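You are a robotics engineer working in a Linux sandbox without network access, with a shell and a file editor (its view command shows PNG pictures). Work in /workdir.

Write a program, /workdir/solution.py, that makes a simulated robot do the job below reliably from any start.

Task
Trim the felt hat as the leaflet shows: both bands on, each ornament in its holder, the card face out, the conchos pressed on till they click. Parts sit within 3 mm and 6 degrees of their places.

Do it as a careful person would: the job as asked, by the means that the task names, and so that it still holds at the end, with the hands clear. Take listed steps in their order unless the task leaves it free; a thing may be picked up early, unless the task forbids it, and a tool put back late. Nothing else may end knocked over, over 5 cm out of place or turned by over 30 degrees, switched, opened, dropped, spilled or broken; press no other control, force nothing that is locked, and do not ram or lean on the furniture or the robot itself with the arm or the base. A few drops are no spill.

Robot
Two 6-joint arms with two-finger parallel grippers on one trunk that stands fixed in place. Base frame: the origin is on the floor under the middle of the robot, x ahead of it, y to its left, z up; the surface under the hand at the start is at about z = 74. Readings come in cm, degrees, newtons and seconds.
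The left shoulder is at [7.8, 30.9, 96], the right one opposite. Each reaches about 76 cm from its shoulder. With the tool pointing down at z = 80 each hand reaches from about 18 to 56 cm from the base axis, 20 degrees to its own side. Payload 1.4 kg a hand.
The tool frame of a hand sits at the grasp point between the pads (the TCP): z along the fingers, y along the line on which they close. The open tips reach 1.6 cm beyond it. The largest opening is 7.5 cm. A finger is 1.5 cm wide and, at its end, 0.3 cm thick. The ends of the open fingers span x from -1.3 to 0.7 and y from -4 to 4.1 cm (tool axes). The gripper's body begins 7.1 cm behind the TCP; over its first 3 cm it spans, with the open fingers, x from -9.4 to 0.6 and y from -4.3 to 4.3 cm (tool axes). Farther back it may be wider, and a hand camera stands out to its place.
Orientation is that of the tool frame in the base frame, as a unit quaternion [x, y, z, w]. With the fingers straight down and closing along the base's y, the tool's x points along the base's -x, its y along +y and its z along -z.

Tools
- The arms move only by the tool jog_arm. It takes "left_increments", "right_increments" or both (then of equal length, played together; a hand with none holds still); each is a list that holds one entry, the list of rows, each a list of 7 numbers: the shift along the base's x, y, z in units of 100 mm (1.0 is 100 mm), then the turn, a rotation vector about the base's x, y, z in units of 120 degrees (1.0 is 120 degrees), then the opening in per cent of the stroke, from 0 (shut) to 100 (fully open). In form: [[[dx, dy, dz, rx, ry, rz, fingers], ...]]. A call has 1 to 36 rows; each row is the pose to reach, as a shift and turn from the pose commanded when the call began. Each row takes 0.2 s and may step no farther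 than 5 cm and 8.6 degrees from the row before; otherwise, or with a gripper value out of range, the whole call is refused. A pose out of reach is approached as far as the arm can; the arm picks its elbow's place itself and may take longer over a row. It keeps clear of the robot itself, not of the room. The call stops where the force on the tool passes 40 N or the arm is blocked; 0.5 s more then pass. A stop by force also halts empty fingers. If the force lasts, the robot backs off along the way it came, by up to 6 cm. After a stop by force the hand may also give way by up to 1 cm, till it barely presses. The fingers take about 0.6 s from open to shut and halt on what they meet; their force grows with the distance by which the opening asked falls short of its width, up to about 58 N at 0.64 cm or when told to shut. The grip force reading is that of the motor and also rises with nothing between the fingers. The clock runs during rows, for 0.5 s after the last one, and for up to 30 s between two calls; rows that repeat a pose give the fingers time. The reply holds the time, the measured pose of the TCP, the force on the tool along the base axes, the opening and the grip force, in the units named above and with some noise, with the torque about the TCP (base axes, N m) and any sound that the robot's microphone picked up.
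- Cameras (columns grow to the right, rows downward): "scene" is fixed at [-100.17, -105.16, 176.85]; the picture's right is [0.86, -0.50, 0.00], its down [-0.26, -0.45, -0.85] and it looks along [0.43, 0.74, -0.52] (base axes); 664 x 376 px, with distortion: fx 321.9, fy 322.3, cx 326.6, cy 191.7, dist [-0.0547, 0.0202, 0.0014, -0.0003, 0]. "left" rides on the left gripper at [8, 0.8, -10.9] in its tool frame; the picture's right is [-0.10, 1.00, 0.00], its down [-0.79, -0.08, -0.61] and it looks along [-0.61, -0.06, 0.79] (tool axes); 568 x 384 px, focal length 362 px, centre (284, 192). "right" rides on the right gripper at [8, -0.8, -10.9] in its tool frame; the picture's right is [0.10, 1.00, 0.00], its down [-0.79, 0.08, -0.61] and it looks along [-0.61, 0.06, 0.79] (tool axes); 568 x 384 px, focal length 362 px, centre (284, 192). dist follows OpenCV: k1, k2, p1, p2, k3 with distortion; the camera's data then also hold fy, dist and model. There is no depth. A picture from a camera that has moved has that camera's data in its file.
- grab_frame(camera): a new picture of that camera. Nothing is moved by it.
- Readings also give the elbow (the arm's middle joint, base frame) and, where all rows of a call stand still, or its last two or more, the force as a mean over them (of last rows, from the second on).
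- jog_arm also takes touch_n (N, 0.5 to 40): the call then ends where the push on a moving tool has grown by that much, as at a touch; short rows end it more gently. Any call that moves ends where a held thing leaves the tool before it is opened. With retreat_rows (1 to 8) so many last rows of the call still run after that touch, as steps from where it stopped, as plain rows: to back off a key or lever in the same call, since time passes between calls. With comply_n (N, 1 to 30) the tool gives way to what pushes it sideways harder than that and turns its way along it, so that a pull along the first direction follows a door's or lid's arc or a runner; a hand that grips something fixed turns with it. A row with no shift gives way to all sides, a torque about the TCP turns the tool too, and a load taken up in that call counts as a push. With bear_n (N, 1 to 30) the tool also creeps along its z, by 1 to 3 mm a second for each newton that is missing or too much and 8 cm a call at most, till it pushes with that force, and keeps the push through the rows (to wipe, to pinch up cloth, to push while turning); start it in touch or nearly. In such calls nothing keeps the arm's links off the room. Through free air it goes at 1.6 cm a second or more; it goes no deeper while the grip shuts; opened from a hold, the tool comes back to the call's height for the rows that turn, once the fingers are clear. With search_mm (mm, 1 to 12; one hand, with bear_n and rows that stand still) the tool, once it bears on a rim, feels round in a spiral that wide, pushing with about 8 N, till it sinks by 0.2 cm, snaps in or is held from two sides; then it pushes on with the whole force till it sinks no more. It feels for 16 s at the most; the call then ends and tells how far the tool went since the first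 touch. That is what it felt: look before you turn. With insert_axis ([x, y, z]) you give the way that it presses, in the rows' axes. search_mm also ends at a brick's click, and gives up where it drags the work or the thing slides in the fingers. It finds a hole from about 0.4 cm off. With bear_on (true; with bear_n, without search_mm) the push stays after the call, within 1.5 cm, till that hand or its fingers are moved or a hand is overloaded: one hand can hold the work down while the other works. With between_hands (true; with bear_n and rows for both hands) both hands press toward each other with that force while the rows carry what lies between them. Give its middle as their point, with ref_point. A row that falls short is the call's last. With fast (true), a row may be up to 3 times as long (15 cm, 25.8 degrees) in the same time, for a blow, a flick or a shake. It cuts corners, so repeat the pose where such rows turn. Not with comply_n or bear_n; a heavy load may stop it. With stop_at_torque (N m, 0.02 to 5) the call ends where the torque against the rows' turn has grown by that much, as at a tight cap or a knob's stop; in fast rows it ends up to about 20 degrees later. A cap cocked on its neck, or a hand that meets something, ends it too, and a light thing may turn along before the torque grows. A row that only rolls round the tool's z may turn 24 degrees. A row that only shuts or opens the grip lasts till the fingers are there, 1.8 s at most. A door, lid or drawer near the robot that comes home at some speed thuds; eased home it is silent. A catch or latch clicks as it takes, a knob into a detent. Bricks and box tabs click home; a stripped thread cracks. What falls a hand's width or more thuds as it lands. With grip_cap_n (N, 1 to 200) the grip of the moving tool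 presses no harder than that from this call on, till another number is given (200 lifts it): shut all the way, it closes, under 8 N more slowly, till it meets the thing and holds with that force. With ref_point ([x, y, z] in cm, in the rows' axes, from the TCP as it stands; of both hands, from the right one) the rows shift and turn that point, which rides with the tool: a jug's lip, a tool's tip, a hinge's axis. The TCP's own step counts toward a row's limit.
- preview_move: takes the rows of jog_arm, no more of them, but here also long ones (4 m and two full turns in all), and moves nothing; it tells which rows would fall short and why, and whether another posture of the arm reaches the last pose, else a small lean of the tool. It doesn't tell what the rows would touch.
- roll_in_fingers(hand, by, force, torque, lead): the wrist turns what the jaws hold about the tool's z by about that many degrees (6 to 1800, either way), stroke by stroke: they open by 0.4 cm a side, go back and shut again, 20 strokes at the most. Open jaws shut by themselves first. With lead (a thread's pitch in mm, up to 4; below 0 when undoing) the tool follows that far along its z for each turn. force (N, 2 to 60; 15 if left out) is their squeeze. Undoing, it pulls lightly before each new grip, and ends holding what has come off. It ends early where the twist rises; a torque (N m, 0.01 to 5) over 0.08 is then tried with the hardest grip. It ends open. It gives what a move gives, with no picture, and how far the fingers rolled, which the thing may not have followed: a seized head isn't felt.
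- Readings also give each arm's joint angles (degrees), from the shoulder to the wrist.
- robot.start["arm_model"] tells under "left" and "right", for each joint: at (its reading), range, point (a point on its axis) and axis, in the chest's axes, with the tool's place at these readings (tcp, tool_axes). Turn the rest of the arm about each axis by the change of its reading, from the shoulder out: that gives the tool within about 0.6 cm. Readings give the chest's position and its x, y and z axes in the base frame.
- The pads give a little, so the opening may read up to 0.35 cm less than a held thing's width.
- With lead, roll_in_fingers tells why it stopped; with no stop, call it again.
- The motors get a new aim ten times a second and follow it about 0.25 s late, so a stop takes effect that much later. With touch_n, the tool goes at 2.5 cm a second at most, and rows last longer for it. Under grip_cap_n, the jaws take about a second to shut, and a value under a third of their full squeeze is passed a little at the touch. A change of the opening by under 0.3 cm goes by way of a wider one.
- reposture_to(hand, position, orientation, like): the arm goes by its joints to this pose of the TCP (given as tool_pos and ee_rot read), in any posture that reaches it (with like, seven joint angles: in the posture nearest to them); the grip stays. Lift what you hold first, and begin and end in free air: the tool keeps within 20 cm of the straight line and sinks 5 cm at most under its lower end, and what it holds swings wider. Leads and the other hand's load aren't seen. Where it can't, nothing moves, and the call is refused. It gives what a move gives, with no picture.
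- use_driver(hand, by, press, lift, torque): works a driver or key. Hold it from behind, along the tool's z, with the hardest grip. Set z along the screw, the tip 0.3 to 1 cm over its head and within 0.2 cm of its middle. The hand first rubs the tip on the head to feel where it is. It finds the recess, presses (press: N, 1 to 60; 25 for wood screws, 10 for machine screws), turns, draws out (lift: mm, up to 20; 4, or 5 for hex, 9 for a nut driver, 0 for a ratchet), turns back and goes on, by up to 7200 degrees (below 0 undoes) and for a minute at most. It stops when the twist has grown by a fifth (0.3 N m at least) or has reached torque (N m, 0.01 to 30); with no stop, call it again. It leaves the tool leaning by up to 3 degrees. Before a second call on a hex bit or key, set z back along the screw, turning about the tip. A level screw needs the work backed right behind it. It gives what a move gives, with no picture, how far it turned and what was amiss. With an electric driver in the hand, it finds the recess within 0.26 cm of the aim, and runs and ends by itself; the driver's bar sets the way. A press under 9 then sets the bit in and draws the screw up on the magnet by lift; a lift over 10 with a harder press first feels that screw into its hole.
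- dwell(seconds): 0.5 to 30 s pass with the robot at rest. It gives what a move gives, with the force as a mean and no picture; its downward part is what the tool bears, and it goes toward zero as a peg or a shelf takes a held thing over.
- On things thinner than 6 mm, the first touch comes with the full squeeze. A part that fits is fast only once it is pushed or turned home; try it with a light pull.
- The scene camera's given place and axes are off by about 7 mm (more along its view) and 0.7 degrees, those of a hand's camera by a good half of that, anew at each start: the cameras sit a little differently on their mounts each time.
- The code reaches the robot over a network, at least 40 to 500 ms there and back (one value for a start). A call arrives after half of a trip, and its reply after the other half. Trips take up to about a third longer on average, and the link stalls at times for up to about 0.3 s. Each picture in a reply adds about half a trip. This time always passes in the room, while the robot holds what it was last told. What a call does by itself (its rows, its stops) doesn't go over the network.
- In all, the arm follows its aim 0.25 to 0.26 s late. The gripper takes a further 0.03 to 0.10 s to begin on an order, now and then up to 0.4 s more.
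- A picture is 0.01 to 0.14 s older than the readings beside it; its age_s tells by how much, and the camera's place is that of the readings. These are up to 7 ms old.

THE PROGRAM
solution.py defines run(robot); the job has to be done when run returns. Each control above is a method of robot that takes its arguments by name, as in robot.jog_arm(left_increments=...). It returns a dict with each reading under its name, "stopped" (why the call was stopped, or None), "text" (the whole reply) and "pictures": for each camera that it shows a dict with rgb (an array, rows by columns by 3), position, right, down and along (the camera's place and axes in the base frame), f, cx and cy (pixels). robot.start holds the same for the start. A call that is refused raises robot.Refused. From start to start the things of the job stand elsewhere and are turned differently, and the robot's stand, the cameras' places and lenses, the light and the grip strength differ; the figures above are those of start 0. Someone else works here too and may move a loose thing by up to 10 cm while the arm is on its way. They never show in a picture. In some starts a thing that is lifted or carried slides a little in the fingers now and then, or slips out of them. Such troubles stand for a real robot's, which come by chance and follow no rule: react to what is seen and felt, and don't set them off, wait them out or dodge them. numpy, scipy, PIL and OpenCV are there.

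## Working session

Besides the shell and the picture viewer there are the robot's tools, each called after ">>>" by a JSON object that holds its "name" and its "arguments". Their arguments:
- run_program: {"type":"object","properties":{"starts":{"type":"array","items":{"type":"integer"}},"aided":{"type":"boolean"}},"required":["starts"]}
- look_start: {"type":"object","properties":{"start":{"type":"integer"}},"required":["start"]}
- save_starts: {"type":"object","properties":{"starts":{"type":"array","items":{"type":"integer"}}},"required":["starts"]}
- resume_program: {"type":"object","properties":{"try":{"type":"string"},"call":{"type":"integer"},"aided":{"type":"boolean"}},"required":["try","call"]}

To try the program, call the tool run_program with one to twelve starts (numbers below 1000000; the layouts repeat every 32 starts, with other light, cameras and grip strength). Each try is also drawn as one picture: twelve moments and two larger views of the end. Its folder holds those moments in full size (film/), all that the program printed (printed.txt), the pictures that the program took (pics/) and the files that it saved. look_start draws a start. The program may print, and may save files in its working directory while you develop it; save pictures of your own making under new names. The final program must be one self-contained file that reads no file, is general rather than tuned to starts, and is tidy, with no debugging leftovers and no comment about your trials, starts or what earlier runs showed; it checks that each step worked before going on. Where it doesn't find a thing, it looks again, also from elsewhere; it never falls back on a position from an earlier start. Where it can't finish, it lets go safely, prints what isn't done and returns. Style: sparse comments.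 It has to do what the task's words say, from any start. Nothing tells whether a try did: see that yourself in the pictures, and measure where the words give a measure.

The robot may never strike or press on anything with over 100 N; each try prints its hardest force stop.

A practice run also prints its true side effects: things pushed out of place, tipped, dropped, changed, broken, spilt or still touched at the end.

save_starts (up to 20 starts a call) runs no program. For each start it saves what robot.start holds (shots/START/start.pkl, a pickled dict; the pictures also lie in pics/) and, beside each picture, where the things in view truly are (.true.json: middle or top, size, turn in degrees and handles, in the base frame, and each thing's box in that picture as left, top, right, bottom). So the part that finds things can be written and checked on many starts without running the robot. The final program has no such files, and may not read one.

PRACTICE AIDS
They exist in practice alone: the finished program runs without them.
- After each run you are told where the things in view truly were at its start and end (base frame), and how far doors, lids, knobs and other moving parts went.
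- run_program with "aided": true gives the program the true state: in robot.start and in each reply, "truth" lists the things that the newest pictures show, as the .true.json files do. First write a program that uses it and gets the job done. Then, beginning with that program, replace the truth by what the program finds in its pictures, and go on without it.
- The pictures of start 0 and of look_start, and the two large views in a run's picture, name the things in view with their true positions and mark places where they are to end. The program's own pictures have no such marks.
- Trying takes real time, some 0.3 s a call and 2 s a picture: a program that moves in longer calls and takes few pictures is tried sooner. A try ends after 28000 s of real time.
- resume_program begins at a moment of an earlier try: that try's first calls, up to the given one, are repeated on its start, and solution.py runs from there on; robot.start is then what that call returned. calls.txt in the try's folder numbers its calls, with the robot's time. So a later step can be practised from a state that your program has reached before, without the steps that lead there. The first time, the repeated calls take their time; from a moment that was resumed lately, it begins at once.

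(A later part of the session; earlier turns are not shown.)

```bash
cd /workdir; cat dev/src/60_concho.py dev/src/35_scene.py
```

```text
    # ------------------------------------------------------------ the conchos

    def concho_rests(self, eye, ray):
        """The poses in which a concho could rest with its stone on this ray: flat, or leaning on a board's rim."""
        def stone(z):
            return eye + ray * (TABLE + z - eye[2]) / ray[2]

        rests = [shift(*stone(1.0)[:2], TABLE)]
        for board in (self.scene[name] for name in BOARDS):
            local = carry(inv(board), stone(1.35))[:2]
            outside = np.abs(local) - (12.5, 15)
            if outside.max() < 0.6:
                rests = [shift(*stone(1.86)[:2], TABLE + 0.86)]
            if -0.3 < outside.max() < 2.2:
                away = heading(board) + np.degrees(np.arctan2(*(np.sign(local) * (outside == outside.max()))[::-1]))
                rests.append(flat(*stone(1.4), away) @ turn('y', 25) @ shift(z=-1))
        return rests

    def concho_sightings(self, picture):
        """The poses in which a picture may show a concho that is not known yet."""
        scene = self.scene
        scene.advance(picture.hand, picture.q)
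        camera = scene.camera(picture.hand)
        for u, radius in picture.turquoise_spots():
            ray = carry(camera, np.r_[(u - picture.centre) / picture.focal, 1]) - camera[:3, 3]
            depth = (TABLE + 1.3 - camera[2, 3]) / min(ray[2], -0.1)
            point = camera[:3, 3] + depth * ray
            if 0.25 < radius * depth / picture.focal < 0.75 and scene.clear_line(camera[:3, 3], point + UP):
                yield from (pose for pose in self.concho_rests(camera[:3, 3], ray)
                            if all(np.linalg.norm((scene[name] - pose)[:2, 3]) > 2.2 for name in CONCHOS if name in scene))

    def spot_conchos(self, picture):
        scene = self.scene
        for pose in self.concho_sightings(picture):
            for name in [name for name in CONCHOS if name not in scene][:1]:
                trial = scene.copy()
                trial.put(name, pose, (0.25, 0.25, 0.1, 1, 4, 0.01) if tilt_of(pose) > 5 else (0.25, 0.25, 0.03, 0.2, 0.2, 0.01))
                found = trial.track(name, picture)[0]
                trace('spot', pose[:3, 3], tilt_of(pose), found)
                if found >= KINDS[name].enough:
                    scene.adopt(trial)

    def find_concho(self, name):
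        """Look over the table till all conchos are known. The one that is wanted has to be among them."""
        for hand, *view in SWEEP:
            if all(other in self.scene for other in CONCHOS):
                break
            self.spot_conchos(self.glance(self.use(hand), *view))
        if name not in self.scene:
            raise Failed('a concho is not to be found')

    def inspect_concho(self, name, again=True):
        """Look at a concho from close by and from two sides, and settle how it rests. It may have been shifted."""
        scene, pictures, tracked, trials = self.scene, [], [], []
        point = carry(scene[name], UP)
        arm = self.use('left' if point[1] > 0 else 'right')
        scene.doubt(name, (0.5, 0.5, 0, 0, 0, 0))
        for side in np.array([1, -1]) * (35 + 15 * self.misses):
            if seen := arm.view(point, arm.bearing(point) + side * np.array([1, 0.5, 1.7, 0, 2.3, 3]), 32 - 4 * self.misses, 19, [name]):
                tracked += [(len(pictures), scene[name])] * (seen[name][0] > 20)
                pictures.append(arm.picture)
        scene.forget(name)
        if not pictures:
            return self.find_concho(name)
        sightings = [(k, pose) for k, picture in enumerate(pictures) for pose in self.concho_sightings(picture)
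                     if np.linalg.norm(pose[:2, 3] - point[:2]) < 14]
        for k, pose in sightings or tracked:
            trial = scene.copy()
            trial.put(name, pose, (0.25, 0.25, 0.12, 1.5, 5, 0.01) if tilt_of(pose) > 5 else (0.25, 0.25, 0.03, 0.2, 0.2, 0.01))
            trials.append((sum(trial.track(name, picture)[0] for picture in pictures[k:] + pictures[:k]), trial))
        found, trial = max(trials, key=lambda trial: trial[0], default=(0, None))
        trace('inspect', name, [(count, round(tilt_of(trial[name]))) for count, trial in trials], trial and trial[name][:3, 3], tc(point))
        if found < KINDS[name].enough:
            raise Failed('a concho is not where it was')
        scene.adopt(trial)
        if again and np.linalg.norm(scene[name][:2, 3] - point[:2]) > 3:
            self.inspect_concho(name, False)

    def rim_grasp(self, arm, name, place, pitch, opening):
        """The best grasp with this pitch round a concho at a place: (cost, grasp) or None."""
        grasps = [tip_grasp((0, 0, 0.2), yaw, pitch) for yaw in range(0, 360, 15)]
        options = [(abs(pitch) / 25, [place @ shift(z=z) @ grasp for z in (0, 4.2)], opening, grasp) for grasp in grasps]
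        return self.rank(arm, options, [name], 0.55)

    def plan_carry(self, arm, name, start, end, steepest=20):
        """The cheapest way (cost, grasp at the start) to carry a concho between two places, or None."""
        plans = []
        for pitch in (0, 10, -10, 20, -20, 30, -30, 38):
            if abs(pitch) > steepest or (plans and abs(pitch) / 12.5 > min(plan[0] for plan in plans)):
                break
            taking = self.rim_grasp(arm, name, start, pitch, 3.9)
            leaving = taking and self.rim_grasp(arm, name, end, pitch, 3.3)
            if leaving:
                plans.append((taking[0] + leaving[0], taking[1]))
        return min(plans, key=lambda plan: plan[0], default=None)

    def relay_places(self, name):
        """Flat free places, those that suit both arms first."""
        P = np.array([(x, y, z) for x in range(26, 56, 2) for y in range(-20, 28, 2) for z in (TABLE, TABLE + 0.86)])
        rings = np.r_[oval(1.8, 1.8, -0.1, 8)[0], oval(3, 3, 1.6, 12)[0], oval(2.6, 2.6, 0.6, 12)[0]]
        d = self.scene.distance(P[:, None] + rings, [name])
        P = P[(d[:, :8] < 0).all(1) & (d[:, 8:] > 0.5).all(1)]
        far = np.max([np.linalg.norm((P - BASE[hand])[:, :2], axis=1) for hand in HANDS], 0)
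        cost = np.maximum(far, 44) - 1.5 * np.minimum(self.scene.distance(P + 8 * UP, [name], 7), 7)
        return [shift(*p) for p in P[np.argsort(cost)][:60:3]]

    def lift_concho(self, arm, name, grasp):
        off = self.take(arm, name, grasp, 2.2 * UP, 4.2, 2.3)
        self.scene.put(name, screw(off * (1, 0, 1, 0, 1, 0)) @ inv(grasp), (0.1, 0.1, 0.1, 1.5, 1.5, 0.01), arm.hand)
        arm.withdraw(3 * UP)
        arm.look()
        self.refit(arm)

    def held_plan(self, arm, name, place):
        """The best turn in which a held concho can be brought to a place: (cost, yaw) or None."""
        options = [(0, [place @ flat(0, 0, z, yaw) @ inv(self.scene.value[name]) for z in (0, 3.2)], 3.3, yaw) for yaw in range(0, 360, 10)]
        return self.rank(arm, options, [name], 0.55)

    def plan_fetch(self, name, start, dearest):
        """A way (cost, grasp, hand) to take up a concho from this place and set it down near the hat, or None."""
        for hand in sorted(HANDS, key=lambda hand: np.linalg.norm(start[:3, 3] - BASE[hand])):
            arm = self.arms[hand]
            if (lift := self.plan_carry(arm, name, start, start, 40)) and lift[0] < 2 * dearest:
                plans = [plan for place in self.relay_places(name)[:12:3] if (plan := self.plan_carry(arm, name, start, place, 40))]
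                if plans:
                    return *min(plans, key=lambda plan: plan[0]), hand

    def push_ways(self, name):
        """Straight ways over the free table, each with how far it ends from a place where a concho can be grasped."""
        start, ways = self.scene[name][:3, 3] * (1, 1, 0) + TABLE * UP, []
        funnel = np.array([oval(r, r, 0.7, 10)[0] for r in np.linspace(0.6 if tilt_of(self.scene[name]) > 5 else 1.5, 1.5, 10)])
        for length, angle in itertools.product((3.5, 5.5, 8, 11, 14), np.radians(range(0, 360, 15))):
            way = length * np.array([np.cos(angle), np.sin(angle), 0])
            if self.scene.distance(np.linspace(start + 2 * unit(way), start + way, 10)[:, None] + funnel, [name]).min() > 0.3:
                ways.append(way)
        ends = (start + way for way in ways)
        near = (end for end in ends if end[0] > 20.5 and min(np.linalg.norm((end - base)[:2]) for base in BASE.values()) < 61)
        good = list(itertools.islice((end for end in near if self.plan_fetch(name, shift(*end), 4)), 8))
        return [(min(np.linalg.norm(start + way - end) for end in good), way) for way in ways if good]

    def push_concho(self, name):
        """Push a concho that no hand can grasp along the table, with the flat of the shut fingers. They may rise as they go."""
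        scene, plans = self.scene, []

        def stroke(way, side, pitch, leans, count):
            """Tool poses from just behind the concho to the way's end, with the concho's place as their origin."""
            for part in np.linspace(0, 1, count):
                lean = np.interp(part, (0, 1), leans)
                R = turn('z', np.degrees(np.arctan2(way[1], way[0]))) @ turn('y', lean) @ aim((0, 0, 0), side, pitch)
                behind = 1.45 + 0.5 * np.tan(np.radians(max(lean, 0))) + 0.7 * (1 - part)
                yield shift(*part * way - behind * unit(way) + 0.25 * UP) @ R @ shift(-0.05, 0, -1.42)

        def there(T, height=0):
            return shift(*scene[name][:2, 3], TABLE + height) @ T

        ways = [(left, way) for left, way in self.push_ways(name) if left < 5]
        for hand, arm in self.arms.items():
            options = []
            for (left, way), side, pitch, lean in itertools.product(ways, (90, -90), (0, 10, -10, 18, -18, 28, -28),
                                                                    (-25, -12, 0, 15, 26, 35, 42, 48, 54, 59)):
                if slack(arm.joints_for(there(next(stroke(way, side, pitch, (lean, lean), 1))))) > 2:
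                    for leans in ((lean, lean), (lean, 0.75 * lean), (lean, 0.45 * lean)):
                        poses = list(stroke(way, side, pitch, leans, 3))
                        cost = left + np.linalg.norm(way) / 8 + abs(lean) / 40 + abs(pitch) / 15
                        options.append((cost, [there(poses[0], 2), *map(there, poses)], 0, (way, side, pitch, leans)))
            if plan := self.rank(arm, options, [name], 0.6):
                plans.append((*plan, hand))
        if not plans:
            raise Hopeless('a concho is out of reach')
        _, plan, hand = min(plans, key=lambda plan: plan[0])
        trace('plan drag', name, hand, [_], plan[0], plan[3][0], plan[1:])
        arm, poses = self.use(hand), list(stroke(*plan, 8))
        arm.travel(there(poses[0], 2), 0)
        for height in (2, 1.2, 0):
            arm.settle(there(poses[0], height), TIPS, 0.15, 3)
            seen = arm.look()
            trace('over', name, seen, scene[name][:3, 3], carry(arm.tool, 1.42 * UP), tc(scene[name][:3, 3]))
            if seen[name][1] > 15 and not seen[name][0] and height == 2:
                raise Moved(name)
        path = [arm.joints_for(there(T)) for T in poses]
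        arm.follow(list(itertools.takewhile(lambda q: slack(q) > 0, path)), 0.2)
        scene.put(name, shift(*scene[name][:2, 3] + plan[0][:2], TABLE))
        arm.withdraw(3 * UP - 0.5 * unit(plan[0]))
        self.inspect_concho(name)

    def take_concho(self, name, stud):
        """Take up a concho: with the right hand if that can carry it straight to its stud."""
        scene = self.scene
        if name not in scene:
            self.find_concho(name)
        self.inspect_concho(name)
        for _ in range(5):
            direct = tilt_of(scene[name]) < 5 and self.plan_carry(self.arms['right'], name, scene[name], stud)
            plan = (*direct, 'right') if direct and direct[0] < 4 else self.plan_fetch(name, scene[name], 8)
            if plan:
                trace('fetch', name, plan[0], plan[2], tilt_of(plan[1] @ DOWN))
                return self.lift_concho(self.use(plan[2]), name, plan[1])
            self.push_concho(name)
        raise Failed('a concho is out of reach')

    def relay(self, arm, name, stud):
        """Set the held concho down where the right hand can take it to its stud."""
        scene, plans = self.scene, []
        for place in self.relay_places(name):
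            first = self.held_plan(arm, name, place)
            second = first and self.plan_carry(self.arms['right'], name, place, stud)
            if second:
                plans.append((first[0] + second[0], place, first[1]))
            if len(plans) > 3 or (plans and plans[-1][0] < 1):
                break
        if not plans:
            raise Failed('there is no place to set a concho down')
        _, place, yaw = min(plans, key=lambda plan: plan[0])
        trace('relay', name, _, arm.hand, place[:3, 3])
        arm.travel(place @ flat(0, 0, 2.5, yaw) @ inv(scene.value[name]))
        arm.look()
        self.refit(arm)
        arm.slide(place @ flat(0, 0, -0.1, yaw) @ inv(scene.value[name]), pace=0.3, free=False)
        arm.set_fingers(3.4)
        scene.put(name, shift(*scene[name][:2, 3], place[2, 3]), (0.3, 0.3, 0.03, 0.2, 0.2, 0.01))
        arm.withdraw(4 * UP)
        if not arm.look()[name][0]:
            self.inspect_concho(name)

    def press_concho(self, arm, name, stud):
        scene = self.scene
        plan = self.held_plan(arm, name, scene['hat'] @ stud)
        if not plan:
            raise Failed('the stud is out of reach')

        def goal(z, aside=(0, 0)):
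            return scene['hat'] @ stud @ flat(*aside, z, plan[1]) @ inv(scene.value[name]), scene.value[name][:3, 3]

        def astray(aside):
            x, y, z = (inv(scene['hat'] @ stud) @ scene[name])[:3, 3]
            return z > 0.3 and np.hypot(x - aside[0], y - aside[1]) > 0.16

        arm.travel(goal(3.2)[0])
        self.recheck(arm)
        self.refit(arm)
        arm.settle(*goal(1.8), 0.15, 3)
        self.recheck(arm)
        self.refit(arm)
        arm.heard = ''
        for aside in [(0, 0)] * 4 + [(0.15, 0), (-0.15, 0), (0, 0.15), (0, -0.15)]:
            arm.settle(*goal(1, aside), 0.1, 3)
            self.recheck(arm)
            self.refit(arm)
            arm.settle(*goal(0.8, aside), 0.06, 4)
            for z in np.arange(0.15, -3, -0.5):
                arm.nudge(*goal(z, aside), free=False)
                trace('press', z, carry(inv(scene['hat'] @ stud), scene[name][:3, 3]), arm.reply[arm.hand + '_wrist_force'], arm.heard, tc(scene[name][:3, 3], 'hat'))
                if arm.heard or astray(aside) or arm.reply[arm.hand + '_wrist_force'][2] > 20:
                    break
            if 'snap' in arm.heard or 'click' in arm.heard:
                break
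            arm.nudge(*goal(1, aside), free=False)
        else:
            raise Failed('a concho does not click on')
        arm.nudge(*goal(0), free=False)
        arm.set_fingers(3.3)
        scene.put(name, stud @ turn('z', plan[1]), (0.05, 0.05, 0.05, 0.5, 0.5, 0.01), 'hat')
< truncated lines 264-300 >
...nd], (0.22, 0.25, 0.45, 0.25, 0.25, 0.25))

    def copy(self):
        other = Scene.__new__(Scene)
        other.__dict__ = {key: value.copy() for key, value in self.__dict__.items()}
        return other

    def adopt(self, other):
        self.__dict__ = other.__dict__

    def assume(self, key, value, spread, pivot=(0, 0, 0)):
        if key not in self.slot:
            self.slot[key] = slice(len(self.cov), len(self.cov) + 6)
            self.cov = np.pad(self.cov, (0, 6))
        self.value[key] = value
        self.cov[self.slot[key]] = self.cov[:, self.slot[key]] = 0
        self.doubt(key, spread, pivot)

    def doubt(self, key, spread, pivot=(0, 0, 0)):
        root = np.eye(6)
        root[:3, 3:] = np.radians(np.cross(pivot, np.eye(3))).T
        self.cov[self.slot[key], self.slot[key]] += (root * np.square(spread)) @ root.T

    def put(self, name, pose, spread=LYING, bearer=None, pivot=(0, 0, 0)):
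        self.assume(name, pose, spread, pivot)
        self.bearer[name] = bearer

    def hand_over(self, name, bearer, spread):
        """Give a thing to another bearer without losing what is known of its place."""
        keys = self.chain(name) + self.chain(bearer)
        pose = inv(self[bearer]) @ self[name]
        A = self.sensitivity(keys, lambda: inv(self[name]) @ self[bearer])
        slot = self.slot[name]
        self.cov[slot] = A @ self.cov
        self.cov[:, slot] = self.cov @ A.T
        self.value[name], self.bearer[name] = pose, bearer
        self.doubt(name, spread)

    def forget(self, name):
        self.bearer.pop(name, None)

    def __contains__(self, name):
        return name in self.bearer

    def __getitem__(self, name):
        if name in HANDS:
            return self.links(name, self.joints[name])[-1]
        return self[self.bearer[name]] @ self.value[name] if name else np.eye(4)

    def chain(self, name):
        if name in HANDS:
            return [(name, 'stand'), (name, 'offset'), (name, 'play')]
        return [name] + self.chain(self.bearer[name]) if name in self else []

    def error(self, hand):
        return self.value[hand, 'offset'] + self.value[hand, 'play']

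    def links(self, hand, q):
        """Where the arm's links truly are at these joint readings."""
        return self.value[hand, 'stand'] @ links(hand, q + self.error(hand))

    def camera(self, hand):
        return self[hand] @ self.value[hand, 'mount']

    def advance(self, hand, q):
        """The part of the joints' error that depends on posture fades as the arm moves."""
        keep = np.exp(-np.abs(q - self.joints.get(hand, q)).max() / 25 - 0.03)
        play = self.slot[hand, 'play']
        self.joints[hand] = q
        self.value[hand, 'play'] = keep * self.value[hand, 'play']
        self.cov[play] *= keep
        self.cov[:, play] *= keep
        self.doubt((hand, 'play'), PLAY * np.sqrt(1 - keep ** 2))

    def trust_start(self, hand):
        """In the posture in which an arm starts, its fingertips are where they are read; only their direction is off."""
        A = self.sensitivity(self.chain(hand), lambda: inv(self[hand]))[:3]
        self.cov -= self.cov @ A.T @ np.linalg.solve(A @ self.cov @ A.T + 0.2 ** 2 * np.eye(3), A @ self.cov)

    def step(self, key, d):
        value = self.value[key]
        self.value[key] = value @ screw(d) if value.ndim == 2 else value + d

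    def distance(self, P, skip=(), within=4, held=False):
        """Signed distance to the room and the things, with or without those in the hands; true only up to within."""
        d = np.minimum(P[..., 2] - TABLE, robot_solid(P))
        for name, bearer in self.bearer.items():
            if (held or bearer not in HANDS) and name not in skip:
                kind, Q = KINDS[name], carry(inv(self[name]), P)
                near = ((Q - kind.middle) ** 2).sum(-1) < (kind.extent + within) ** 2
                if near.any():
                    d[near] = np.minimum(d[near], kind.solid(Q[near]))
        return d

    def clear_line(self, eye, target, skip=(), margin=0.1):
        return self.distance(target + unit(eye - target) * np.geomspace(0.6, 14, 24)[:, None], skip).min() > margin

    def eye(self, name, hand):
        return self.value[hand, 'mount'] if name == 'fingers' else inv(self[name]) @ self.camera(hand)

    def sensitivity(self, keys, view):
        """How the state moves a thing, in its own frame, relative to the pose that view() gives in that frame."""
        before, A = view(), np.zeros((6, len(self.cov)))
        for key in set(keys):
            value = self.value[key]
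            for k in range(6):
                self.step(key, np.eye(6)[k] * 1e-4)
                T = before @ inv(view())
                A[:, self.slot[key].start + k] = 1e4 * np.r_[T[:3, 3], np.degrees([T[2, 1], T[0, 2], T[1, 0]])]
                self.value[key] = value
        return A

    def seen_motion(self, name, hand):
        return self.sensitivity(self.chain(name) + self.chain(hand) + [(hand, 'mount')], lambda: self.eye(name, hand))

    def free_pixels(self, picture):
        if picture.free is None:
            mask = np.ones(picture.size[::-1], np.uint8)
            mask[300:] = mask[:2] = mask[:, :2] = mask[:, -2:] = 0
            for side, part in itertools.product((1, -1), (FINGER_TIP, FINGER_ROOT)):
                Q = carry(inv(self.value[picture.hand, 'mount']), (part + (0, picture.opening / 2, 0)) * (1, side, 1))
                cv2.fillConvexPoly(mask, cv2.convexHull(picture.project(Q).astype(np.int32)), 0)
            picture.free = cv2.erode(mask, np.ones((7, 7), np.uint8)) > 0
        return picture.free

    def in_view(self, name, picture, eye):
        if name == 'fingers':
            return finger_edges(picture.opening)
        edges = KINDS[name].edges
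        ray = unit(eye[:3, 3] - edges[:, :3])
        seen = picture.look_up(self.free_pixels(picture), picture.project(carry(inv(eye), edges[:, :3])))
        seen &= faces(edges, ray) & (np.abs((ray * edges[:, 3:6]).sum(1)) < 0.985)
        edges, ray = edges[seen], ray[seen]
        P = edges[:, :3] + edges[:, 18:19] * unit(np.cross(edges[:, 3:6], ray))
        P = P[:, None] + ray[:, None] * np.geomspace(0.35, 16, 22)[:, None]
        others = self.distance(carry(self.camera(picture.hand) @ inv(eye), P), [name], 0, True)
        return edges[np.minimum(others, KINDS[name].solid(P)).min(1, initial=1) > -0.08]

    def track(self, name, picture):
        """Fit a thing to a picture. Returns how many of its edge points were found, and how many should show."""
        hand = picture.hand
        self.advance(hand, picture.q)
        start = self.eye(name, hand)
        edges = self.in_view(name, picture, start)
        if len(edges) < 8:
            return 0, 0
        A = self.seen_motion(name, hand)
        S = A @ self.cov @ A.T + 1e-8 * np.eye(6)
        u, normal, J = sight(edges, start, picture)
        blur = np.sqrt(np.einsum('mij,jk,mik->m', J, S, J).mean())
        move, reach = np.zeros(6), (6, 4, 3) if name == 'hat' else (3, 2, 2)
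        if blur > 2:
            draws = np.random.default_rng(0).standard_normal((1200, 6))
            root, best, some = np.linalg.cholesky(S), np.zeros(6), slice(0, None, len(edges) // 90 + 1)
            for scale, smooth in ((1.2, 3), (0.4, 2), (0.15, 1.2)):
                z = np.r_[[best], best + draws * scale]
                score = picture.response(edges[some], u[some] + np.einsum('mij,kj->kmi', J[some], z @ root.T), normal[some], smooth).sum(1)
                best = z[(score - 0.1 * (z * z).sum(1)).argmax()]
            move, reach = root @ best, (6, 4, *reach[-3 + (name == 'hat'):])
            edges = self.in_view(name, picture, inv(screw(move)) @ start)
            if len(edges) < 8:
                return 0, 0
        prior, trust, slop = np.linalg.inv(S), edges[:, 19] / (1 + edges[:, 19].sum() / 60), edges[:, 19] ** -0.5
        for pixels in reach:
            u, normal, J = sight(edges, inv(screw(move)) @ start, picture)
            miss, strength = picture.find_edges(edges, u, normal, pixels, 0.65 * (name == 'hat'))
            J = (J * normal[..., None]).sum(1)
            d = np.zeros(6)
            for _ in range(3):
                weight = trust * (strength > 0.08) / (1 + ((miss - J @ d) / np.maximum(pixels / 4, 0.7 * slop)) ** 2)
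                information = J.T @ (J * weight[:, None])
                d = np.linalg.solve(information + prior, J.T @ (weight * miss) - prior @ move)
            move = gap(screw(move) @ screw(d), np.eye(4))
        found = int(((strength > 0.08) & (np.abs(miss - J @ d) < 0.9 * slop)).sum())
        if found >= max(12 if blur > 2 else 6, 0.45 * len(edges)) and move @ prior @ move < 30:
            self.absorb(name, hand, inv(screw(move)) @ start, information)
            return found, len(edges)
        return 0, len(edges)

    def absorb(self, name, hand, eye, information):
        for _ in range(2):
            A = self.seen_motion(name, hand)
            gain = self.cov @ A.T
            S = A @ gain + 1e-8 * np.eye(6)
            d = gain @ np.linalg.solve(S, gap(self.eye(name, hand) @ inv(eye), np.eye(4)))
            for key, slot in self.slot.items():
                self.step(key, d[slot])
        self.cov = self.cov - gain @ np.linalg.solve(np.eye(6) + information @ S, information) @ gain.T
        self.cov = (self.cov + self.cov.T) / 2

    def watch(self, picture):
        """Fit every thing that a picture shows and no hand holds. If one does not fit, another is tried first."""
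        self.advance(picture.hand, picture.q)
        worth = {name: self.in_view(name, picture, self.eye(name, picture.hand))[:, 19].sum()
                 for name, bearer in self.bearer.items() if bearer not in HANDS}
        names, trials = sorted(filter(worth.get, worth), key=lambda name: -worth[name]), []
        for k in range(max(1, min(3, len(names)))):
            trial = self.copy()
            counts = {name: trial.track(name, picture) for name in names[k:k + 1] + names[:k] + names[k + 1:]}
            counts.update({name: trial.track(name, picture) for name, (found, expected) in counts.items() if expected and not found})
            trials.append((sum(found for found, _ in counts.values()), counts, trial))
            if all(found or expected < 12 for found, expected in counts.values()):
                break
        _, counts, trial = max(trials, key=lambda trial: trial[0])
        self.adopt(trial)
        for board in BOARDS:
            if board in counts and not counts[board][0] and counts[board][1] > 20:
                counts.update(self.regain(board, picture))
        return {name: counts.get(name, (0, 0)) for name in self.bearer}

    def regain(self, board, picture):
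        """Fit a board that may have been nudged, and what stands on it."""
        trial = self.copy()
        trial.doubt(board, (0.8, 0.8, 0, 0, 0, 3))
        found, expected = trial.track(board, picture)
        if found < 0.75 * max(expected, 20):
            return {}
        trace('regain', board, gap(trial[board], self[board]), found, expected)
        self.adopt(trial)
        return {board: (found, expected), **{name: self.track(name, picture) for name, bearer in self.bearer.items() if bearer == board}}

    def stud_marks(self, picture):
        """For each turn of the hat by whole degrees: how clearly a picture shows spots at all three studs."""
        self.advance(picture.hand, picture.q)
        eye, P = self.eye('hat', picture.hand), np.stack([*np.meshgrid(*[np.arange(-160, 161) / 10] * 2), np.full((321, 321), 0.55)], 2)
        u = picture.project(carry(inv(eye), P))
        plan = picture.look_up(picture.rgb, u).astype(np.uint8)
        odd = np.linalg.norm(np.log((plan + 20.0) / (cv2.medianBlur(plan, 23) + 20.0)), axis=2)
        odd[~picture.look_up(self.free_pixels(picture), u)] = 0
        spots = cv2.dilate(cv2.GaussianBlur(odd, (0, 0), 3.5) - 1.5 * cv2.GaussianBlur(odd, (0, 0), 9), np.ones((7, 7)))
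        studs = np.array([carry(turn('z', yaw), np.c_[STUDS, [0.55] * 3]) for yaw in range(360)])
        x, y = np.moveaxis(np.rint(10 * studs[..., :2] + 160).astype(int), 2, 0)
        hidden = hat_solid(studs[:, :, None] + unit(eye[:3, 3] - studs)[:, :, None] * np.arange(2, 16)[:, None]).min(2) < 0
        return cv2.blur(np.where(hidden, 0, spots[y, x]).min(1)[:, None], (1, 3)).ravel()

    def guesses(self, name, picture, centre, radius, yaws):
        """The poses on a grid that fit a picture best."""
        self.advance(picture.hand, picture.q)
        camera, free = self.camera(picture.hand), self.free_pixels(picture)
        edges = KINDS[name].edges
        edges = edges[np.random.default_rng(0).permutation(len(edges))[:90]]
        steps = np.arange(-radius, radius + 0.1, 0.9)
        places = np.array([(x, y, 0) for x in steps for y in steps]) + centre
        scores = []
        for yaw in yaws:
            R = turn('z', yaw)
            P = carry(R, edges[:, :3]) + places[:, None]
            T, ray = carry(R, edges[:, 3:6]), unit(camera[:3, 3] - P)
            Q = carry(inv(camera), P + edges[:, 18:19] * unit(np.cross(T, ray)))
            u = picture.project(Q)
            tangent = unit(picture.project(Q + 0.01 * T @ camera[:3, :3]) - u)
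            seen = picture.look_up(free, u) & faces(edges, ray @ R[:3, :3])
            scores.append((picture.response(edges, u, tangent[..., ::-1] * (-1, 1), 3) * seen).sum(1))
        scores, best = np.array(scores), []
        for _ in range(4):
            k, m = np.unravel_index(scores.argmax(), scores.shape)
            best.append((scores[k, m], flat(*places[m], yaws[k])))
            scores[np.ix_(np.abs(wrap(np.array(yaws) - yaws[k])) < 20, np.linalg.norm(places - places[m], axis=1) < 3)] = -9
        return best

    def locate(self, name, pictures, centre, radius, yaws, spread=LYING):
        """Search the pictures for a thing that lies at the height of centre: first for its place, then for its turn."""
        def fit(pose, k, count=None):
            trial = self.copy()
            trial.put(name, pose, spread)
            found, expected = np.sum([trial.track(name, picture) for picture in (pictures[k:] + pictures[:k])[:count]], 0)
            return 1.5 * found - 0.5 * expected, trial

        guesses = sorted(((score, pose, k) for k, picture in enumerate(pictures)
                          for score, pose in self.guesses(name, picture, centre, radius, yaws)), key=lambda guess: -guess[0])
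        fits = [fit(pose, k) for _, pose, k in guesses[:8]]
        _, pose, k = guesses[np.argmax([max(merit, KINDS[name].enough) for merit, _ in fits])]
        turned = sorted((flat(*pose[:3, 3], yaw) for yaw in yaws), key=lambda T: -fit(T, k, 1)[0])
        merit, trial = max(fits + [fit(T, k) for T in turned[:3]], key=lambda fit: fit[0])
        if merit > KINDS[name].enough:
            self.adopt(trial)
        return merit > KINDS[name].enough
```

```bash
cd /workdir; cat dev/src/50_job.py; sed -n 258,282p dev/src/60_concho.py; sed -n 1,24p dev/src/35_scene.py
```

```text
# ---------------------------------------------------------------- the job

REST = {'left': aim((25, 44, 101)), 'right': aim((25, -44, 101))}
SURVEY = {'left': ((27, 30, 99, 0, -4), (30, 36, 98, -50, 0), (27, 22, 100, 55, 0), (36, 36, 98, -100, 0),
                   (34, 16, 98, -60, 0), (32, 10, 101, -20, 8)),
          'right': ((27, -36, 99, 0, -4), (32, -26, 98, -70, 0), (30, -52, 98, 40, 0), (36, -32, 98, 90, 0),
                    (27, -16, 101, 10, 0), (36, -22, 101, 25, 10))}
SIDES = {'feather board': 'left', 'leather band': 'left', 'pick board': 'right', 'bead band': 'right', 'hat': 'right'}
SWEEP = [('left', *view) for view in ((28, 36, 98, 15, -5), (40, 24, 100, 0, 5), (36, 36, 98, -90, -5), (34, 22, 98, 95, -5),
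                                      (40, 38, 100, 0, 12), (38, 10, 99, -10, 7), (42, 26, 98, -105, 0), (44, 28, 98, 80, 0),
                                      (30, 14, 98, -100, 0))]
SWEEP += [('right', *view) for view in ((30, -16, 98, 100, 0), (40, -18, 99, 30, 9), (28, -40, 98, 0, -5), (34, -26, 98, -80, 0),
                                        (40, -40, 100, 0, 8))]
ORDER = ('card', *CONCHOS, 'star', 'heart', 'daisy', 'flower', 'red', 'teal', 'pheasant')
FRONT = -90
ANY_YAW = np.arange(-180, 180, 10)
BRIM = oval(16.4, 15, 0.7, 40)[0]
LOOSE = (1.0, 1.0, 0.4, 2.2, 2.2, 5)


def tip_grasp(point, yaw, pitch):
    """The tool pose that has the fingertips' lowest part at this point."""
    return aim(point, yaw, pitch) @ shift(-0.05 - 0.55 * np.clip(pitch / 15, -1, 1), 0, -1.42)


def crown_touch(off, angle, side, lean, pitch):
    """In the hat's frame: the tool, leaning outward, with the flat of its shut fingertips this far off the crown."""
    cos, sin = np.cos(np.radians(angle)), np.sin(np.radians(angle))
    wall = flat(9.05 * cos, 7.7 * sin, 6.5, np.degrees(np.arctan2(sin / 7.7, cos / 9.05)))
    return wall @ shift(off + 0.2) @ turn('y', lean) @ tip_grasp((0, 0, 0), side, pitch)


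def raised(arm, stand, grasp, z):
    """The tool pose that holds a stem this far above its stand. The higher it is, the more its hole lets it lean."""
    return arm.eased(stand @ shift(z=z) @ grasp, min(z * z, 12), inv(grasp)[:3, 3])


def tilt_of(T):
    return np.degrees(np.arccos(min(T[2, 2], 1)))


class Job:
    def __init__(self, robot):
        self.robot, self.scene = robot, Scene()
        self.arms = {hand: Arm(robot, self.scene, hand) for hand in HANDS}
        self.done, self.troubles, self.vouched = [], {}, set()
        self.misses, self.chance = 0, np.random.default_rng(0)
        self.tip = self.out = self.twist = self.lean = None

    def use(self, hand):
        """An arm to work with; the other one goes out of its way."""
        for other, arm in self.arms.items():
            if other != hand and np.linalg.norm(gap(arm.tool, REST[other])[:3]) > 6:
                arm.travel(REST[other])
        return self.arms[hand]

    def holder(self, name):
        return self.arms.get(self.scene.bearer.get(name))

    def seat(self, name):
        bearer, pose = SEATS[name]
        return self.scene[bearer] @ pose

    def rank(self, arm, options, skip=(), low=0):
        """Of the options (cost, tool poses, opening, result), the cheapest that is within reach and free: (cost, result) or None.

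        After a miss the costs are shuffled a little, so that another way gets its turn.
        """
        reachable, ranked = [], []
        for cost, poses, opening, result in options:
            joints = list(itertools.takewhile(lambda q: slack(q) > 2, map(arm.joints_for, poses)))
            if len(joints) == len(poses):
                spare, folds = min(map(slack, joints)), [q[2] for q in joints]
                strain = (max(0, 12 - spare) / 6) ** 2 + max(0, max(folds) - 125) / 10 + max(0, 48 - min(folds)) / 12
                reachable.append((cost + strain + 0.7 * self.misses * self.chance.random(), joints, poses, opening, result))
        for cost, joints, poses, opening, result in sorted(reachable, key=lambda option: option[0]):
            if sum(option[0] < cost for option in ranked) >= 12:
                break
            room = arm.clearance(joints, opening, None, skip, low).min()
            if room > -0.3:
                ranked.append((cost + 6 * max(0, 0.6 - room), poses, np.max(opening), result))
        for cost, poses, opening, result in sorted(ranked, key=lambda option: option[0])[:12]:
            if all(arm.allows(T, opening) for T in poses):
                return cost, result

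    def take(self, arm, name, grasp, out, opening, width):
        """Close in on a thing against the way out, by sight, and shut the fingers on it. Returns how far the grasp is off."""
        scene = self.scene

        def place(distance):
            T = scene[name] @ shift(*distance * unit(out)) @ grasp
            return arm.eased(T) if distance > 1 else T

        def look():
            seen, mark = arm.look(), scene.bearer[name] or name
            trace('take', name, seen)
            if not (seen[name][0] or seen[mark][0] or seen[mark][1] < 12 or mark in self.vouched):
                raise Moved(mark)

        clear = np.linalg.norm(out)
        arm.travel(place(clear + 2 * (slack(arm.joints_for(place(clear + 2))) > 3)), opening)
        look()
        arm.slide(place(clear))
        arm.settle(place(clear), tolerance=0.2, tries=2)
        look()
        arm.slide(place(0.25))
        if np.linalg.norm(gap(arm.tool, place(0.25))[:3]) > 2.5:
            arm.withdraw(3 * unit(carry(scene[name], out) - scene[name][:3, 3]))
            raise Failed(f'the fingers land on the {name}')
        arm.settle(place(0), tries=2)
        arm.look()
        arm.settle(place(0), tries=3)
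        off, arm.origin = gap(inv(arm.tool) @ place(0), np.eye(4)), arm.tool
        arm.set_fingers(0, grip_cap_n=30)
        arm.set_fingers(0, grip_cap_n=200)
        arm.grip = arm.opening
        trace('grip', name, arm.grip, off)
        if abs(arm.grip - width) > 0.1 + 0.15 * width:
            arm.set_fingers(opening)
            arm.slide(place(clear))
            raise Moved(name)
        return off

    def recheck(self, arm):
        """Look at the hat again, allowing for what a touch may have moved."""
        scene = self.scene
        marks = self.hat_parts()
        scene.doubt('hat', (0.02, 0.02, 0, 0, 0, 0.05))
        if 'leather band' in marks:
            scene.doubt('leather band', (0.01, 0.01, 0, 0, 0, 0.15))
        seen = arm.look()
        if not any(seen[mark][0] for mark in marks):
            scene.doubt('hat', (0.4, 0.4, 0, 0, 0, 1.5))
            seen.update({mark: scene.track(mark, arm.picture) for mark in marks[::-1]})
            found, expected = np.sum([seen[mark] for mark in marks], 0)
            if not found and expected > 12 and 'hat' not in self.vouched:
                raise Moved('hat')
        trace('look', arm.load, seen)

    def refit(self, arm):
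        """Fit the held thing to the last picture: as it was, or slid in the fingers if that fits clearly better."""
        scene, name, trials = self.scene, arm.load, []
        pivot = inv(scene.value[name])[:3, 3]
        slid = (0.2, 0.2, 0.2, 1, 1, 0) if name in CONCHOS else (0.25, 0.1, 0.25, 2, 5, 2)
        for spread, worth in (((0.02, 0.01, 0.02, 0.1, 0.2, 0.1), 1.25), (slid, 1)):
            trial = scene.copy()
            trial.doubt(name, spread, pivot)
            trials.append((worth * trial.track(name, arm.picture)[0], trial))
        found, trial = max(trials, key=lambda trial: trial[0])
        trace('refit', name, [count for count, _ in trials], gap(trial.value[name], scene.value[name]))
        if found:
            scene.adopt(trial)

    # ------------------------------------------------------------ finding things

    def glance(self, arm, x, y, z, yaw, pitch):
        if slack(arm.joints_for(aim((x, y, z), yaw, pitch))) > 0.5:
            arm.travel(aim((x, y, z), yaw, pitch), STROKE)
        arm.look()
        self.scene.track('fingers', arm.picture)
        return arm.picture

    def find(self, name, centre, radius, yaws, pictures=(), spread=LYING):
        """Locate a thing in these pictures or, failing that, in new ones from other sides."""
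        pictures, turns = list(pictures), [0, 45, -45, 80, -80]
        while len(pictures) < 2 or not self.scene.locate(name, pictures[-5:], centre, radius, yaws, spread):
            if not turns:
                raise Failed(f'the {name} is not to be found')
            arm = self.use('left' if centre[1] > 3 else 'right')
            arm = next((other for other in self.arms.values() if other.load), arm)
            yaw = arm.bearing(centre) + turns.pop(0)
            if self.use(arm.hand).view(centre, (yaw, yaw - 15, yaw + 15), 32, 36, list(KINDS), 94) is not None:
                pictures.append(arm.picture)
        trace('found', name, self.scene[name][:3, 3], heading(self.scene[name]))

    def find_again(self, name):
        """Search round the place where a thing was. If it still lies there, later pictures need not prove it."""
        before = self.scene[name]
        x, y, yaws = *before[:2, 3], heading(before) + np.arange(-42, 43, 7)
        if name in ('leather band', 'bead band'):
            self.find(name, np.array([x, y, TABLE + (0.7 if name == 'leather band' else 1.5)]), 14, ANY_YAW, spread=(1, 1, 0.6, 2, 2, 5))
        else:
            self.find(name, np.array([x, y, TABLE]), 14, yaws)
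        if name == 'hat' and 'hat' in self.done:
            self.find_hat_front()
        if np.linalg.norm((self.scene[name] - before)[:2, 3]) < 1.2:
            self.vouched.add(name)

    def survey(self):
        scene, pictures = self.scene, {}
        for hand, side, board, band, z in (('left', 1, 'feather board', 'leather band', 0.8), ('right', -1, 'pick board', 'bead band', 2)):
            arm = self.use(hand)
            pictures[hand] = [self.glance(arm, *view) for view in SURVEY[hand][:4]]
            self.find(board, np.array([36, 31 * side - 9, TABLE]), 18, FRONT + np.arange(-36, 37, 6), pictures[hand])
            for name, (rack, x) in RACKS.items():
                if rack == board:
                    scene.put(name, shift(x, 11.78, 0.8), (0.06, 0.06, 0.02, 2.5, 2.5, 4), board)
            self.find(band, carry(scene[board], (0, -4, z)), 16, ANY_YAW, pictures[hand], LOOSE)
            pictures[hand] += [self.glance(arm, *view) for view in SURVEY[hand][4:]]
        between = (scene['feather board'] + scene['pick board'])[:3, 3] / 2
        self.find('hat', between + (5, 0, 0), 16, ANY_YAW, pictures['left'][4:5] + pictures['right'][3:])
        behind = np.array([68, between[1], TABLE])
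        scene.locate('leaflet', pictures['left'][5:] + pictures['right'][4:], behind, 12, FRONT + np.arange(-24, 25, 4))
        trace('leaflet', 'leaflet' in scene and (scene['leaflet'][:3, 3], heading(scene['leaflet'])))

    def find_studs(self):
        """The studs tell how the hat is turned."""
        scene = self.scene
        for side in (0, 180, 90, -90):
            there = scene['hat'] @ turn('z', side)
            studs = carry(there, (13.5, 0, 0.5))
            arm = self.use('left' if studs[1] > 3 else 'right')
            yaws = sorted(arm.bearing(studs) + np.arange(-90, 91, 30), key=lambda yaw: abs(wrap(yaw - heading(there) - 180)))
            scene.doubt('hat', (0.1, 0.1, 0, 0, 0, 4))
            seen = arm.view(studs, yaws, 15, 24, (), 88)
            if seen is None:
                continue
            marks = scene.stud_marks(arm.picture)
            trace('studs', marks.max(), marks.argmax(), seen)
            if marks.max() > 0.075:
                scene.put('hat', scene['hat'] @ turn('z', marks.argmax()), (0.3, 0.3, 0.02, 0.05, 0.05, 1))
                scene.track('hat', arm.picture)
                return
            if not seen['hat'][0] and 'hat' not in self.vouched:
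                raise Moved('hat')
        raise Failed('the studs are not to be found')

    def find_hat_front(self):
        if 'leather band' not in self.done:
            return self.find_studs()
        self.scene.doubt('hat', (0.2, 0.2, 0, 0, 0, 6))
        self.view_hat(0)

    # ------------------------------------------------------------ the hat

    def hat_parts(self):
        return [name for name in self.scene.bearer if 'hat' in self.scene.chain(name)]

    def plan_twist(self, move):
        """A part of the hat's move that both hands can follow with the crown between them, and where each touches it.

        The fingers slip least where the oval widens ahead of them.
        """
        plans = []
        for part, across in itertools.product({min(1, most / abs(move[5])) for most in (65, 48, 32)}, range(50, 171, 20)):
            stages, best = [moved(self.scene['hat'], k * part * move) for k in (0, 0.5, 1)], []
            for arm, angle in zip(self.arms.values(), (across, across - 180)):
                touches = itertools.product([angle - heading(stages[1])], (90, -90), (8, 15, 22), (0, 15, -15, 30))
                options = [(abs(touch[2] - 15) / 20 + abs(touch[3]) / 30,
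                            [T @ crown_touch(off, *touch) for T in stages for off in (-1.5, 2)], 0, touch) for touch in touches]
                best.append(self.rank(arm, options, ['hat']))
            if all(best):
                costs, touches = zip(*best)
                slip = np.sign(move[5]) * np.sin(np.radians(2 * touches[0][0]))
                plans.append((sum(costs) + slip - part * abs(move[5]) / 15, part * move, touches))
        if not plans:
            raise Failed('the hat cannot be turned')
        return min(plans, key=lambda plan: plan[0])[1:]

    def twist_hat(self, move):
        scene, (move, touches) = self.scene, self.plan_twist(move)
        trace('twist', move, touches)
        self.use('left')
        for arm, touch in zip(self.arms.values(), touches):
            arm.travel(arm.eased(shift(z=6) @ scene['hat'] @ crown_touch(2, *touch)), 0)
            self.recheck(arm)
        turning = [(k, -0.2, 8) for k in np.linspace(0, 1, int(abs(move[5]) / 7) + 2)]
        for k, off, force in [(0, 2, 0), (0, 0.8, 0), (0, 0, 0.5), (0, -0.2, 4), *turning, (1, 0, 4), (1, 0.3, 0.5), (1, 2, 0)]:
            hat = moved(scene['hat'], k * move)
            for arm, touch in zip(self.arms.values(), touches):
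                goal = hat @ crown_touch(off, *touch)
                arm.bear(goal, force * unit((hat - goal)[:3, 3] * (1, 1, 0)))
                trace('squeeze', arm.hand, k, off, gap(goal, arm.tool)[:3], arm.reply[arm.hand + '_wrist_force'], tru('hat'))
        for arm in self.arms.values():
            arm.withdraw(6 * UP)
        self.find_moved_hat(moved(scene['hat'], move))

    def push_hat(self, move):
        """Shift the hat by this much or by a part of it, with the parted fingers against its crown. Returns whether a hand could."""
        scene, hat, options = self.scene, self.scene['hat'], []
        for part, off, pitch, z in itertools.product((1, 0.6), (0, 20, -20, 45, -45), (0, 6, -8), (5.2, 6.5)):
            way = part * carry(turn('z', off), move) * np.cos(np.radians(off))
            grasp = aim(hat[:3, 3] + (z + 1.2) * UP, np.degrees(np.arctan2(-way[1], -way[0])), pitch)
            backs = np.arange(12, 6, -0.1)
            tips = carry(grasp, [(0.7, -2.5, 1.2), (0.7, 2.5, 1.2)]) - backs[:, None, None] * unit(way)
            touch = shift(*-backs[np.argmax(hat_solid(carry(inv(hat), tips)).min(1) < 0)] * unit(way)) @ grasp
            start, end = shift(*-0.8 * unit(way)) @ touch, shift(*way) @ touch
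            if scene.distance(carry(shift(*way) @ hat, BRIM), self.hat_parts()).min() > 0:
                options.append((abs(off) / 20 - 3 * part, [shift(z=7) @ start, start, end], 5, (way, inv(hat) @ start, inv(hat) @ end)))
        plans = [(*plan, hand) for hand, arm in self.arms.items() if (plan := self.rank(arm, options, ['hat'], 0.5))]
        if plans:
            _, (way, start, end), hand = min(plans, key=lambda plan: plan[0])
            trace('push hat', hand, way)
            arm = self.use(hand)
            arm.travel(shift(z=7) @ hat @ start, 5)
            self.recheck(arm)
            arm.slide(scene['hat'] @ start)
            arm.settle(scene['hat'] @ start, tolerance=0.2)
            arm.slide(scene['hat'] @ end, 0.3, False)
            arm.withdraw(-unit(way))
            arm.withdraw(7 * UP)
            self.find_moved_hat(shift(*way) @ scene['hat'])
        return bool(plans)

    def find_moved_hat(self, expected):
        self.scene.put('hat', flat(*expected[:2, 3], TABLE, heading(expected)), (2, 2, 0.02, 0.05, 0.05, 10))
        self.find('hat', self.scene['hat'][:3, 3], 8, heading(expected) + np.arange(-70, 71, 7))
        self.find_hat_front()

    def turn_hat(self):
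        """Turn the hat on the spot till its holder side is toward the robot."""
        self.find_studs()
        goal = flat(*self.scene['hat'][:3, 3], FRONT)
        for _ in range(6):
            move = gap(goal, self.scene['hat']) * (1, 1, 0, 0, 0, 1)
            if abs(move[5]) < 9:
                return
            self.twist_hat(move)
        raise Failed('the hat does not turn')

    def place_hat(self, reach):
        """Shift the hat to a free place if it is close to the robot, or if its holders are beyond this reach of the left hand."""
        scene, shifts = self.scene, np.array([(x, y, 0) for x in range(-10, 11) for y in range(9)])
        for _ in range(3):
            free = scene.distance(carry(scene['hat'], BRIM) + shifts[:, None], self.hat_parts()).min(1) > 0.3
            stretch = np.linalg.norm((self.seat('red')[:3, 3] + shifts - BASE['left'])[:, :2], axis=1)
            cramp = np.maximum(36 - scene['hat'][0, 3] - shifts[:, 0], 0)
            cost = np.maximum(stretch, reach) + 2 * cramp + 0.4 * np.linalg.norm(shifts, axis=1)
            move = shifts[np.argmin(cost + 99 * (~free & shifts.any(1)))]
            if np.linalg.norm(move) < 2.5 or not self.push_hat(move):
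                return

    # ------------------------------------------------------------ the bands

    def band_grasps(self, name):
        """Grasps across the band; the leather's wall leans inward, and the fingers lean with it."""
        ring, lean = (oval(9.85, 8.49, 1.5, 30), 6) if name == 'leather band' else (oval(9.97, 8.6, -0.55, 30), 0)
        return [(abs(pitch - 5) / 30, flat(*P, np.degrees(np.arctan2(T[1], T[0]))) @ turn('x', -lean) @ tip_grasp((0, 0, 0), way, pitch))
                for P, T in zip(*ring) for way in (0, 180) for pitch in (-10, 5, 20, 32)]

    def band_seats(self, name):
        return [self.seat(name) @ turn('z', spin) for spin in ((0,) if name == 'leather band' else (0, 180))]

    def lift_band(self, name):
        scene, plans = self.scene, []
        grasps, top = self.band_grasps(name), 13.3 - SEATS[name][1][2, 3]
        options = [(cost, [scene[name] @ grasp, shift(z=4) @ scene[name] @ grasp, *(seat @ shift(z=z) @ grasp for z in (top - 5, top))],
                    (2.2, 2.2, 0.5, 0.5), grasp)
                   for cost, grasp in grasps for seat in self.band_seats(name)]
        for hand, arm in self.arms.items():
            if plan := self.rank(arm, options, (), 0.3):
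                plans.append((*plan, hand))
        if not plans:
            raise Failed(f'no hand can bring the {name} to the hat')
        _, grasp, hand = min(plans, key=lambda plan: plan[0])
        arm, width = self.use(hand), 0.33 if name == 'leather band' else 0.68
        trace('plan', name, hand, grasp[:3, 3], heading(grasp), tilt_of(grasp @ DOWN), [plan[0] for plan in plans])
        off = self.take(arm, name, grasp, 2.6 * UP, 2.4, width)
        scene.put(name, screw(off * (1, 0, 1, 0, 1, 0)) @ inv(grasp), (0.15, 0.15, 0.15, 2, 2, 2), hand, grasp[:3, 3])
        arm.withdraw(4 * UP)
        arm.look()
        self.refit(arm)

    def lower_band(self, arm, name):
        """Lower the band over the crown till the inner finger has no more room; from there it slides home."""
        scene, rest = self.scene, SEATS[name][1][2, 3]

        def ease(seat, z):
            return slack(arm.joints_for(seat @ shift(z=z) @ inv(scene.value[name])))

        seats = [seat for seat in self.band_seats(name) if ease(seat, 13.3 - rest) > 0.5]
        if not seats:
            raise Failed('the hat is out of reach')
        spin = inv(self.seat(name)) @ max(seats, key=lambda seat: ease(seat, 6))

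        def goal(z):
            held = scene.value[name]
            outward = unit(inv(held)[:3, 3] * (1, 1, 0)) * (0.25 if z < 9 else 0)
            return self.seat(name) @ spin @ shift(*outward + (0, 0, z - rest)) @ inv(held), held[:3, 3]

        arm.travel(goal(13.3)[0])
        self.recheck(arm)
        self.refit(arm)
        heights = np.arange(8, rest, -0.2)
        room = arm.clearance([arm.joints_for(goal(z)[0]) for z in heights], arm.grip + 0.3)
        lowest = heights[max(np.argmax(np.r_[room, -1] < 0) - 1, 0)]
        for z in (12.2, 9.5, lowest + 1.2):
            arm.slide(goal(z)[0], pace=0.4)
            arm.settle(*goal(z), 0.15, 2)
            self.recheck(arm)
            self.refit(arm)
        arm.settle(*goal(lowest), 0.15, 2)
        trace('release', name, lowest, self.misfit(name))
        arm.set_fingers(arm.grip + 0.6)
        scene.put(name, SEATS[name][1] @ spin, (0.12, 0.12, 0.4, 1.5, 1.5, 3), 'hat')
        scene.doubt('hat', (0.3, 0.3, 0, 0, 0, 1))
        arm.withdraw(-2.5 * arm.tool[:3, 2])
        arm.set_fingers(arm.grip + 2)
        arm.withdraw((11 - lowest) * UP)

    def view_hat(self, angle):
        """Look at the hat's holder side, if possible with the hand that is nearer. Returns the edge points found, by name."""
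        point = carry(self.scene['hat'] @ turn('z', angle), (0, -9, 2.5))
        for arm in sorted(self.arms.values(), key=lambda arm: np.linalg.norm(arm.tool[:3, 3] - point)):
            if seen := self.use(arm.hand).view(point, arm.bearing(point) + np.array([0, 20, -20, 40, -40]), 40, 24, list(SEATS)):
                trace('check', seen)
                return Counter({name: found for name, (found, _) in seen.items()})
        return Counter()

    def band_seated(self, name):
        scene, found = self.scene, self.view_hat(-35) + self.view_hat(35)
        if not found[name] and not found['hat'] and 'hat' not in self.vouched:
            raise Moved('hat')
        pose, rest = scene.value[name], SEATS[name][1][2, 3]
        trace('band', name, self.misfit(name))
        if not found[name] or abs(pose[2, 3] - rest) > 0.3 or tilt_of(pose) > 2:
            return False
        scene.put(name, flat(*pose[:2, 3], rest, heading(pose)), (0.08, 0.08, 0.02, 0.1, 0.1, 0.8), 'hat')
        self.view_hat(0)
        return True

    def fit_band(self, name):
        if self.scene.bearer[name] == 'hat':
            self.scene.doubt(name, (0.15, 0.15, 0.5, 2, 2, 6))
            if self.band_seated(name):
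                return
        if not self.holder(name):
            self.lift_band(name)
        self.lower_band(self.holder(name), name)
        if not self.band_seated(name):
            raise Failed(f'the {name} is not seated')
            arm.nudge(*goal(1, aside), free=False)
        else:
            raise Failed('a concho does not click on')
        arm.nudge(*goal(0), free=False)
        arm.set_fingers(3.3)
        scene.put(name, stud @ turn('z', plan[1]), (0.05, 0.05, 0.05, 0.5, 0.5, 0.01), 'hat')
        arm.withdraw(4 * UP)
        arm.look()
        trace('check', name, arm.seen, tc(scene[name][:3, 3], 'hat'))

    def fit_concho(self, name):
        """A concho that is held steeply, or that would not click, is first set down and taken anew."""
        scene, right = self.scene, self.arms['right']
        stud, stale = shift(*STUDS[CONCHOS.index(name)], 0.6), self.holder(name)
        if not stale:
            self.take_concho(name, scene['hat'] @ stud)
        if stale or not right.load or tilt_of(inv(scene.value[name]) @ DOWN) > 24 or not self.held_plan(right, name, scene['hat'] @ stud):
            self.relay(self.use(self.holder(name).hand), name, scene['hat'] @ stud)
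            plan = self.plan_carry(self.use('right'), name, scene[name], scene['hat'] @ stud)
            if not plan:
                raise Failed('a concho is out of reach')
            self.lift_concho(right, name, plan[1])
        self.press_concho(right, name, stud)

MOUNT = {'left': shift(8.0, 0.79, -10.87) @ turn('z', 95.58) @ turn('x', -37.74),
         'right': shift(8.02, -0.78, -10.96) @ turn('z', 84.44) @ turn('x', -37.77)}
PLAY = np.array([0.15, 0.18, 0.15, 0.25, 0.35, 0.25])
FINGER_TIP = np.array([(0.8, 0.16, 1.2), (0.8, -0.1, 1.2), (-0.4, -0.15, 1), (-3.5, 0, -2.5), (0.8, 0.62, -1.5)])
FINGER_ROOT = np.array([(0.8, 0.62, -1.5), (0.8, 0, -1.5), (-3.5, 0, -2.5), (-8, 0.3, -7), (0.8, 2.6, -6.3)])
LYING = (1.0, 1.0, 0.02, 0.05, 0.05, 5)


class Scene:
    """What is known of the arms and the things. A pose is kept in the frame of the hand or thing that bears it."""

    def __init__(self):
        self.value, self.slot, self.cov = {}, {}, np.zeros((0, 0))
        self.bearer, self.joints = {}, {}
        for hand in HANDS:
            self.assume((hand, 'offset'), np.zeros(6), (0.7, 0.7, 1, 1.8, 1.8, 2.4))
            self.assume((hand, 'play'), np.zeros(6), PLAY)
            self.assume((hand, 'stand'), np.eye(4), (9, 9, 9, 0.1, 0.1, 0.1), BASE[hand])
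            self.assume((hand, 'mount'), MOUNT[hand], (0.22, 0.25, 0.45, 0.25, 0.25, 0.25))

    def copy(self):
        other = Scene.__new__(Scene)
        other.__dict__ = {key: value.copy() for key, value in self.__dict__.items()}
```

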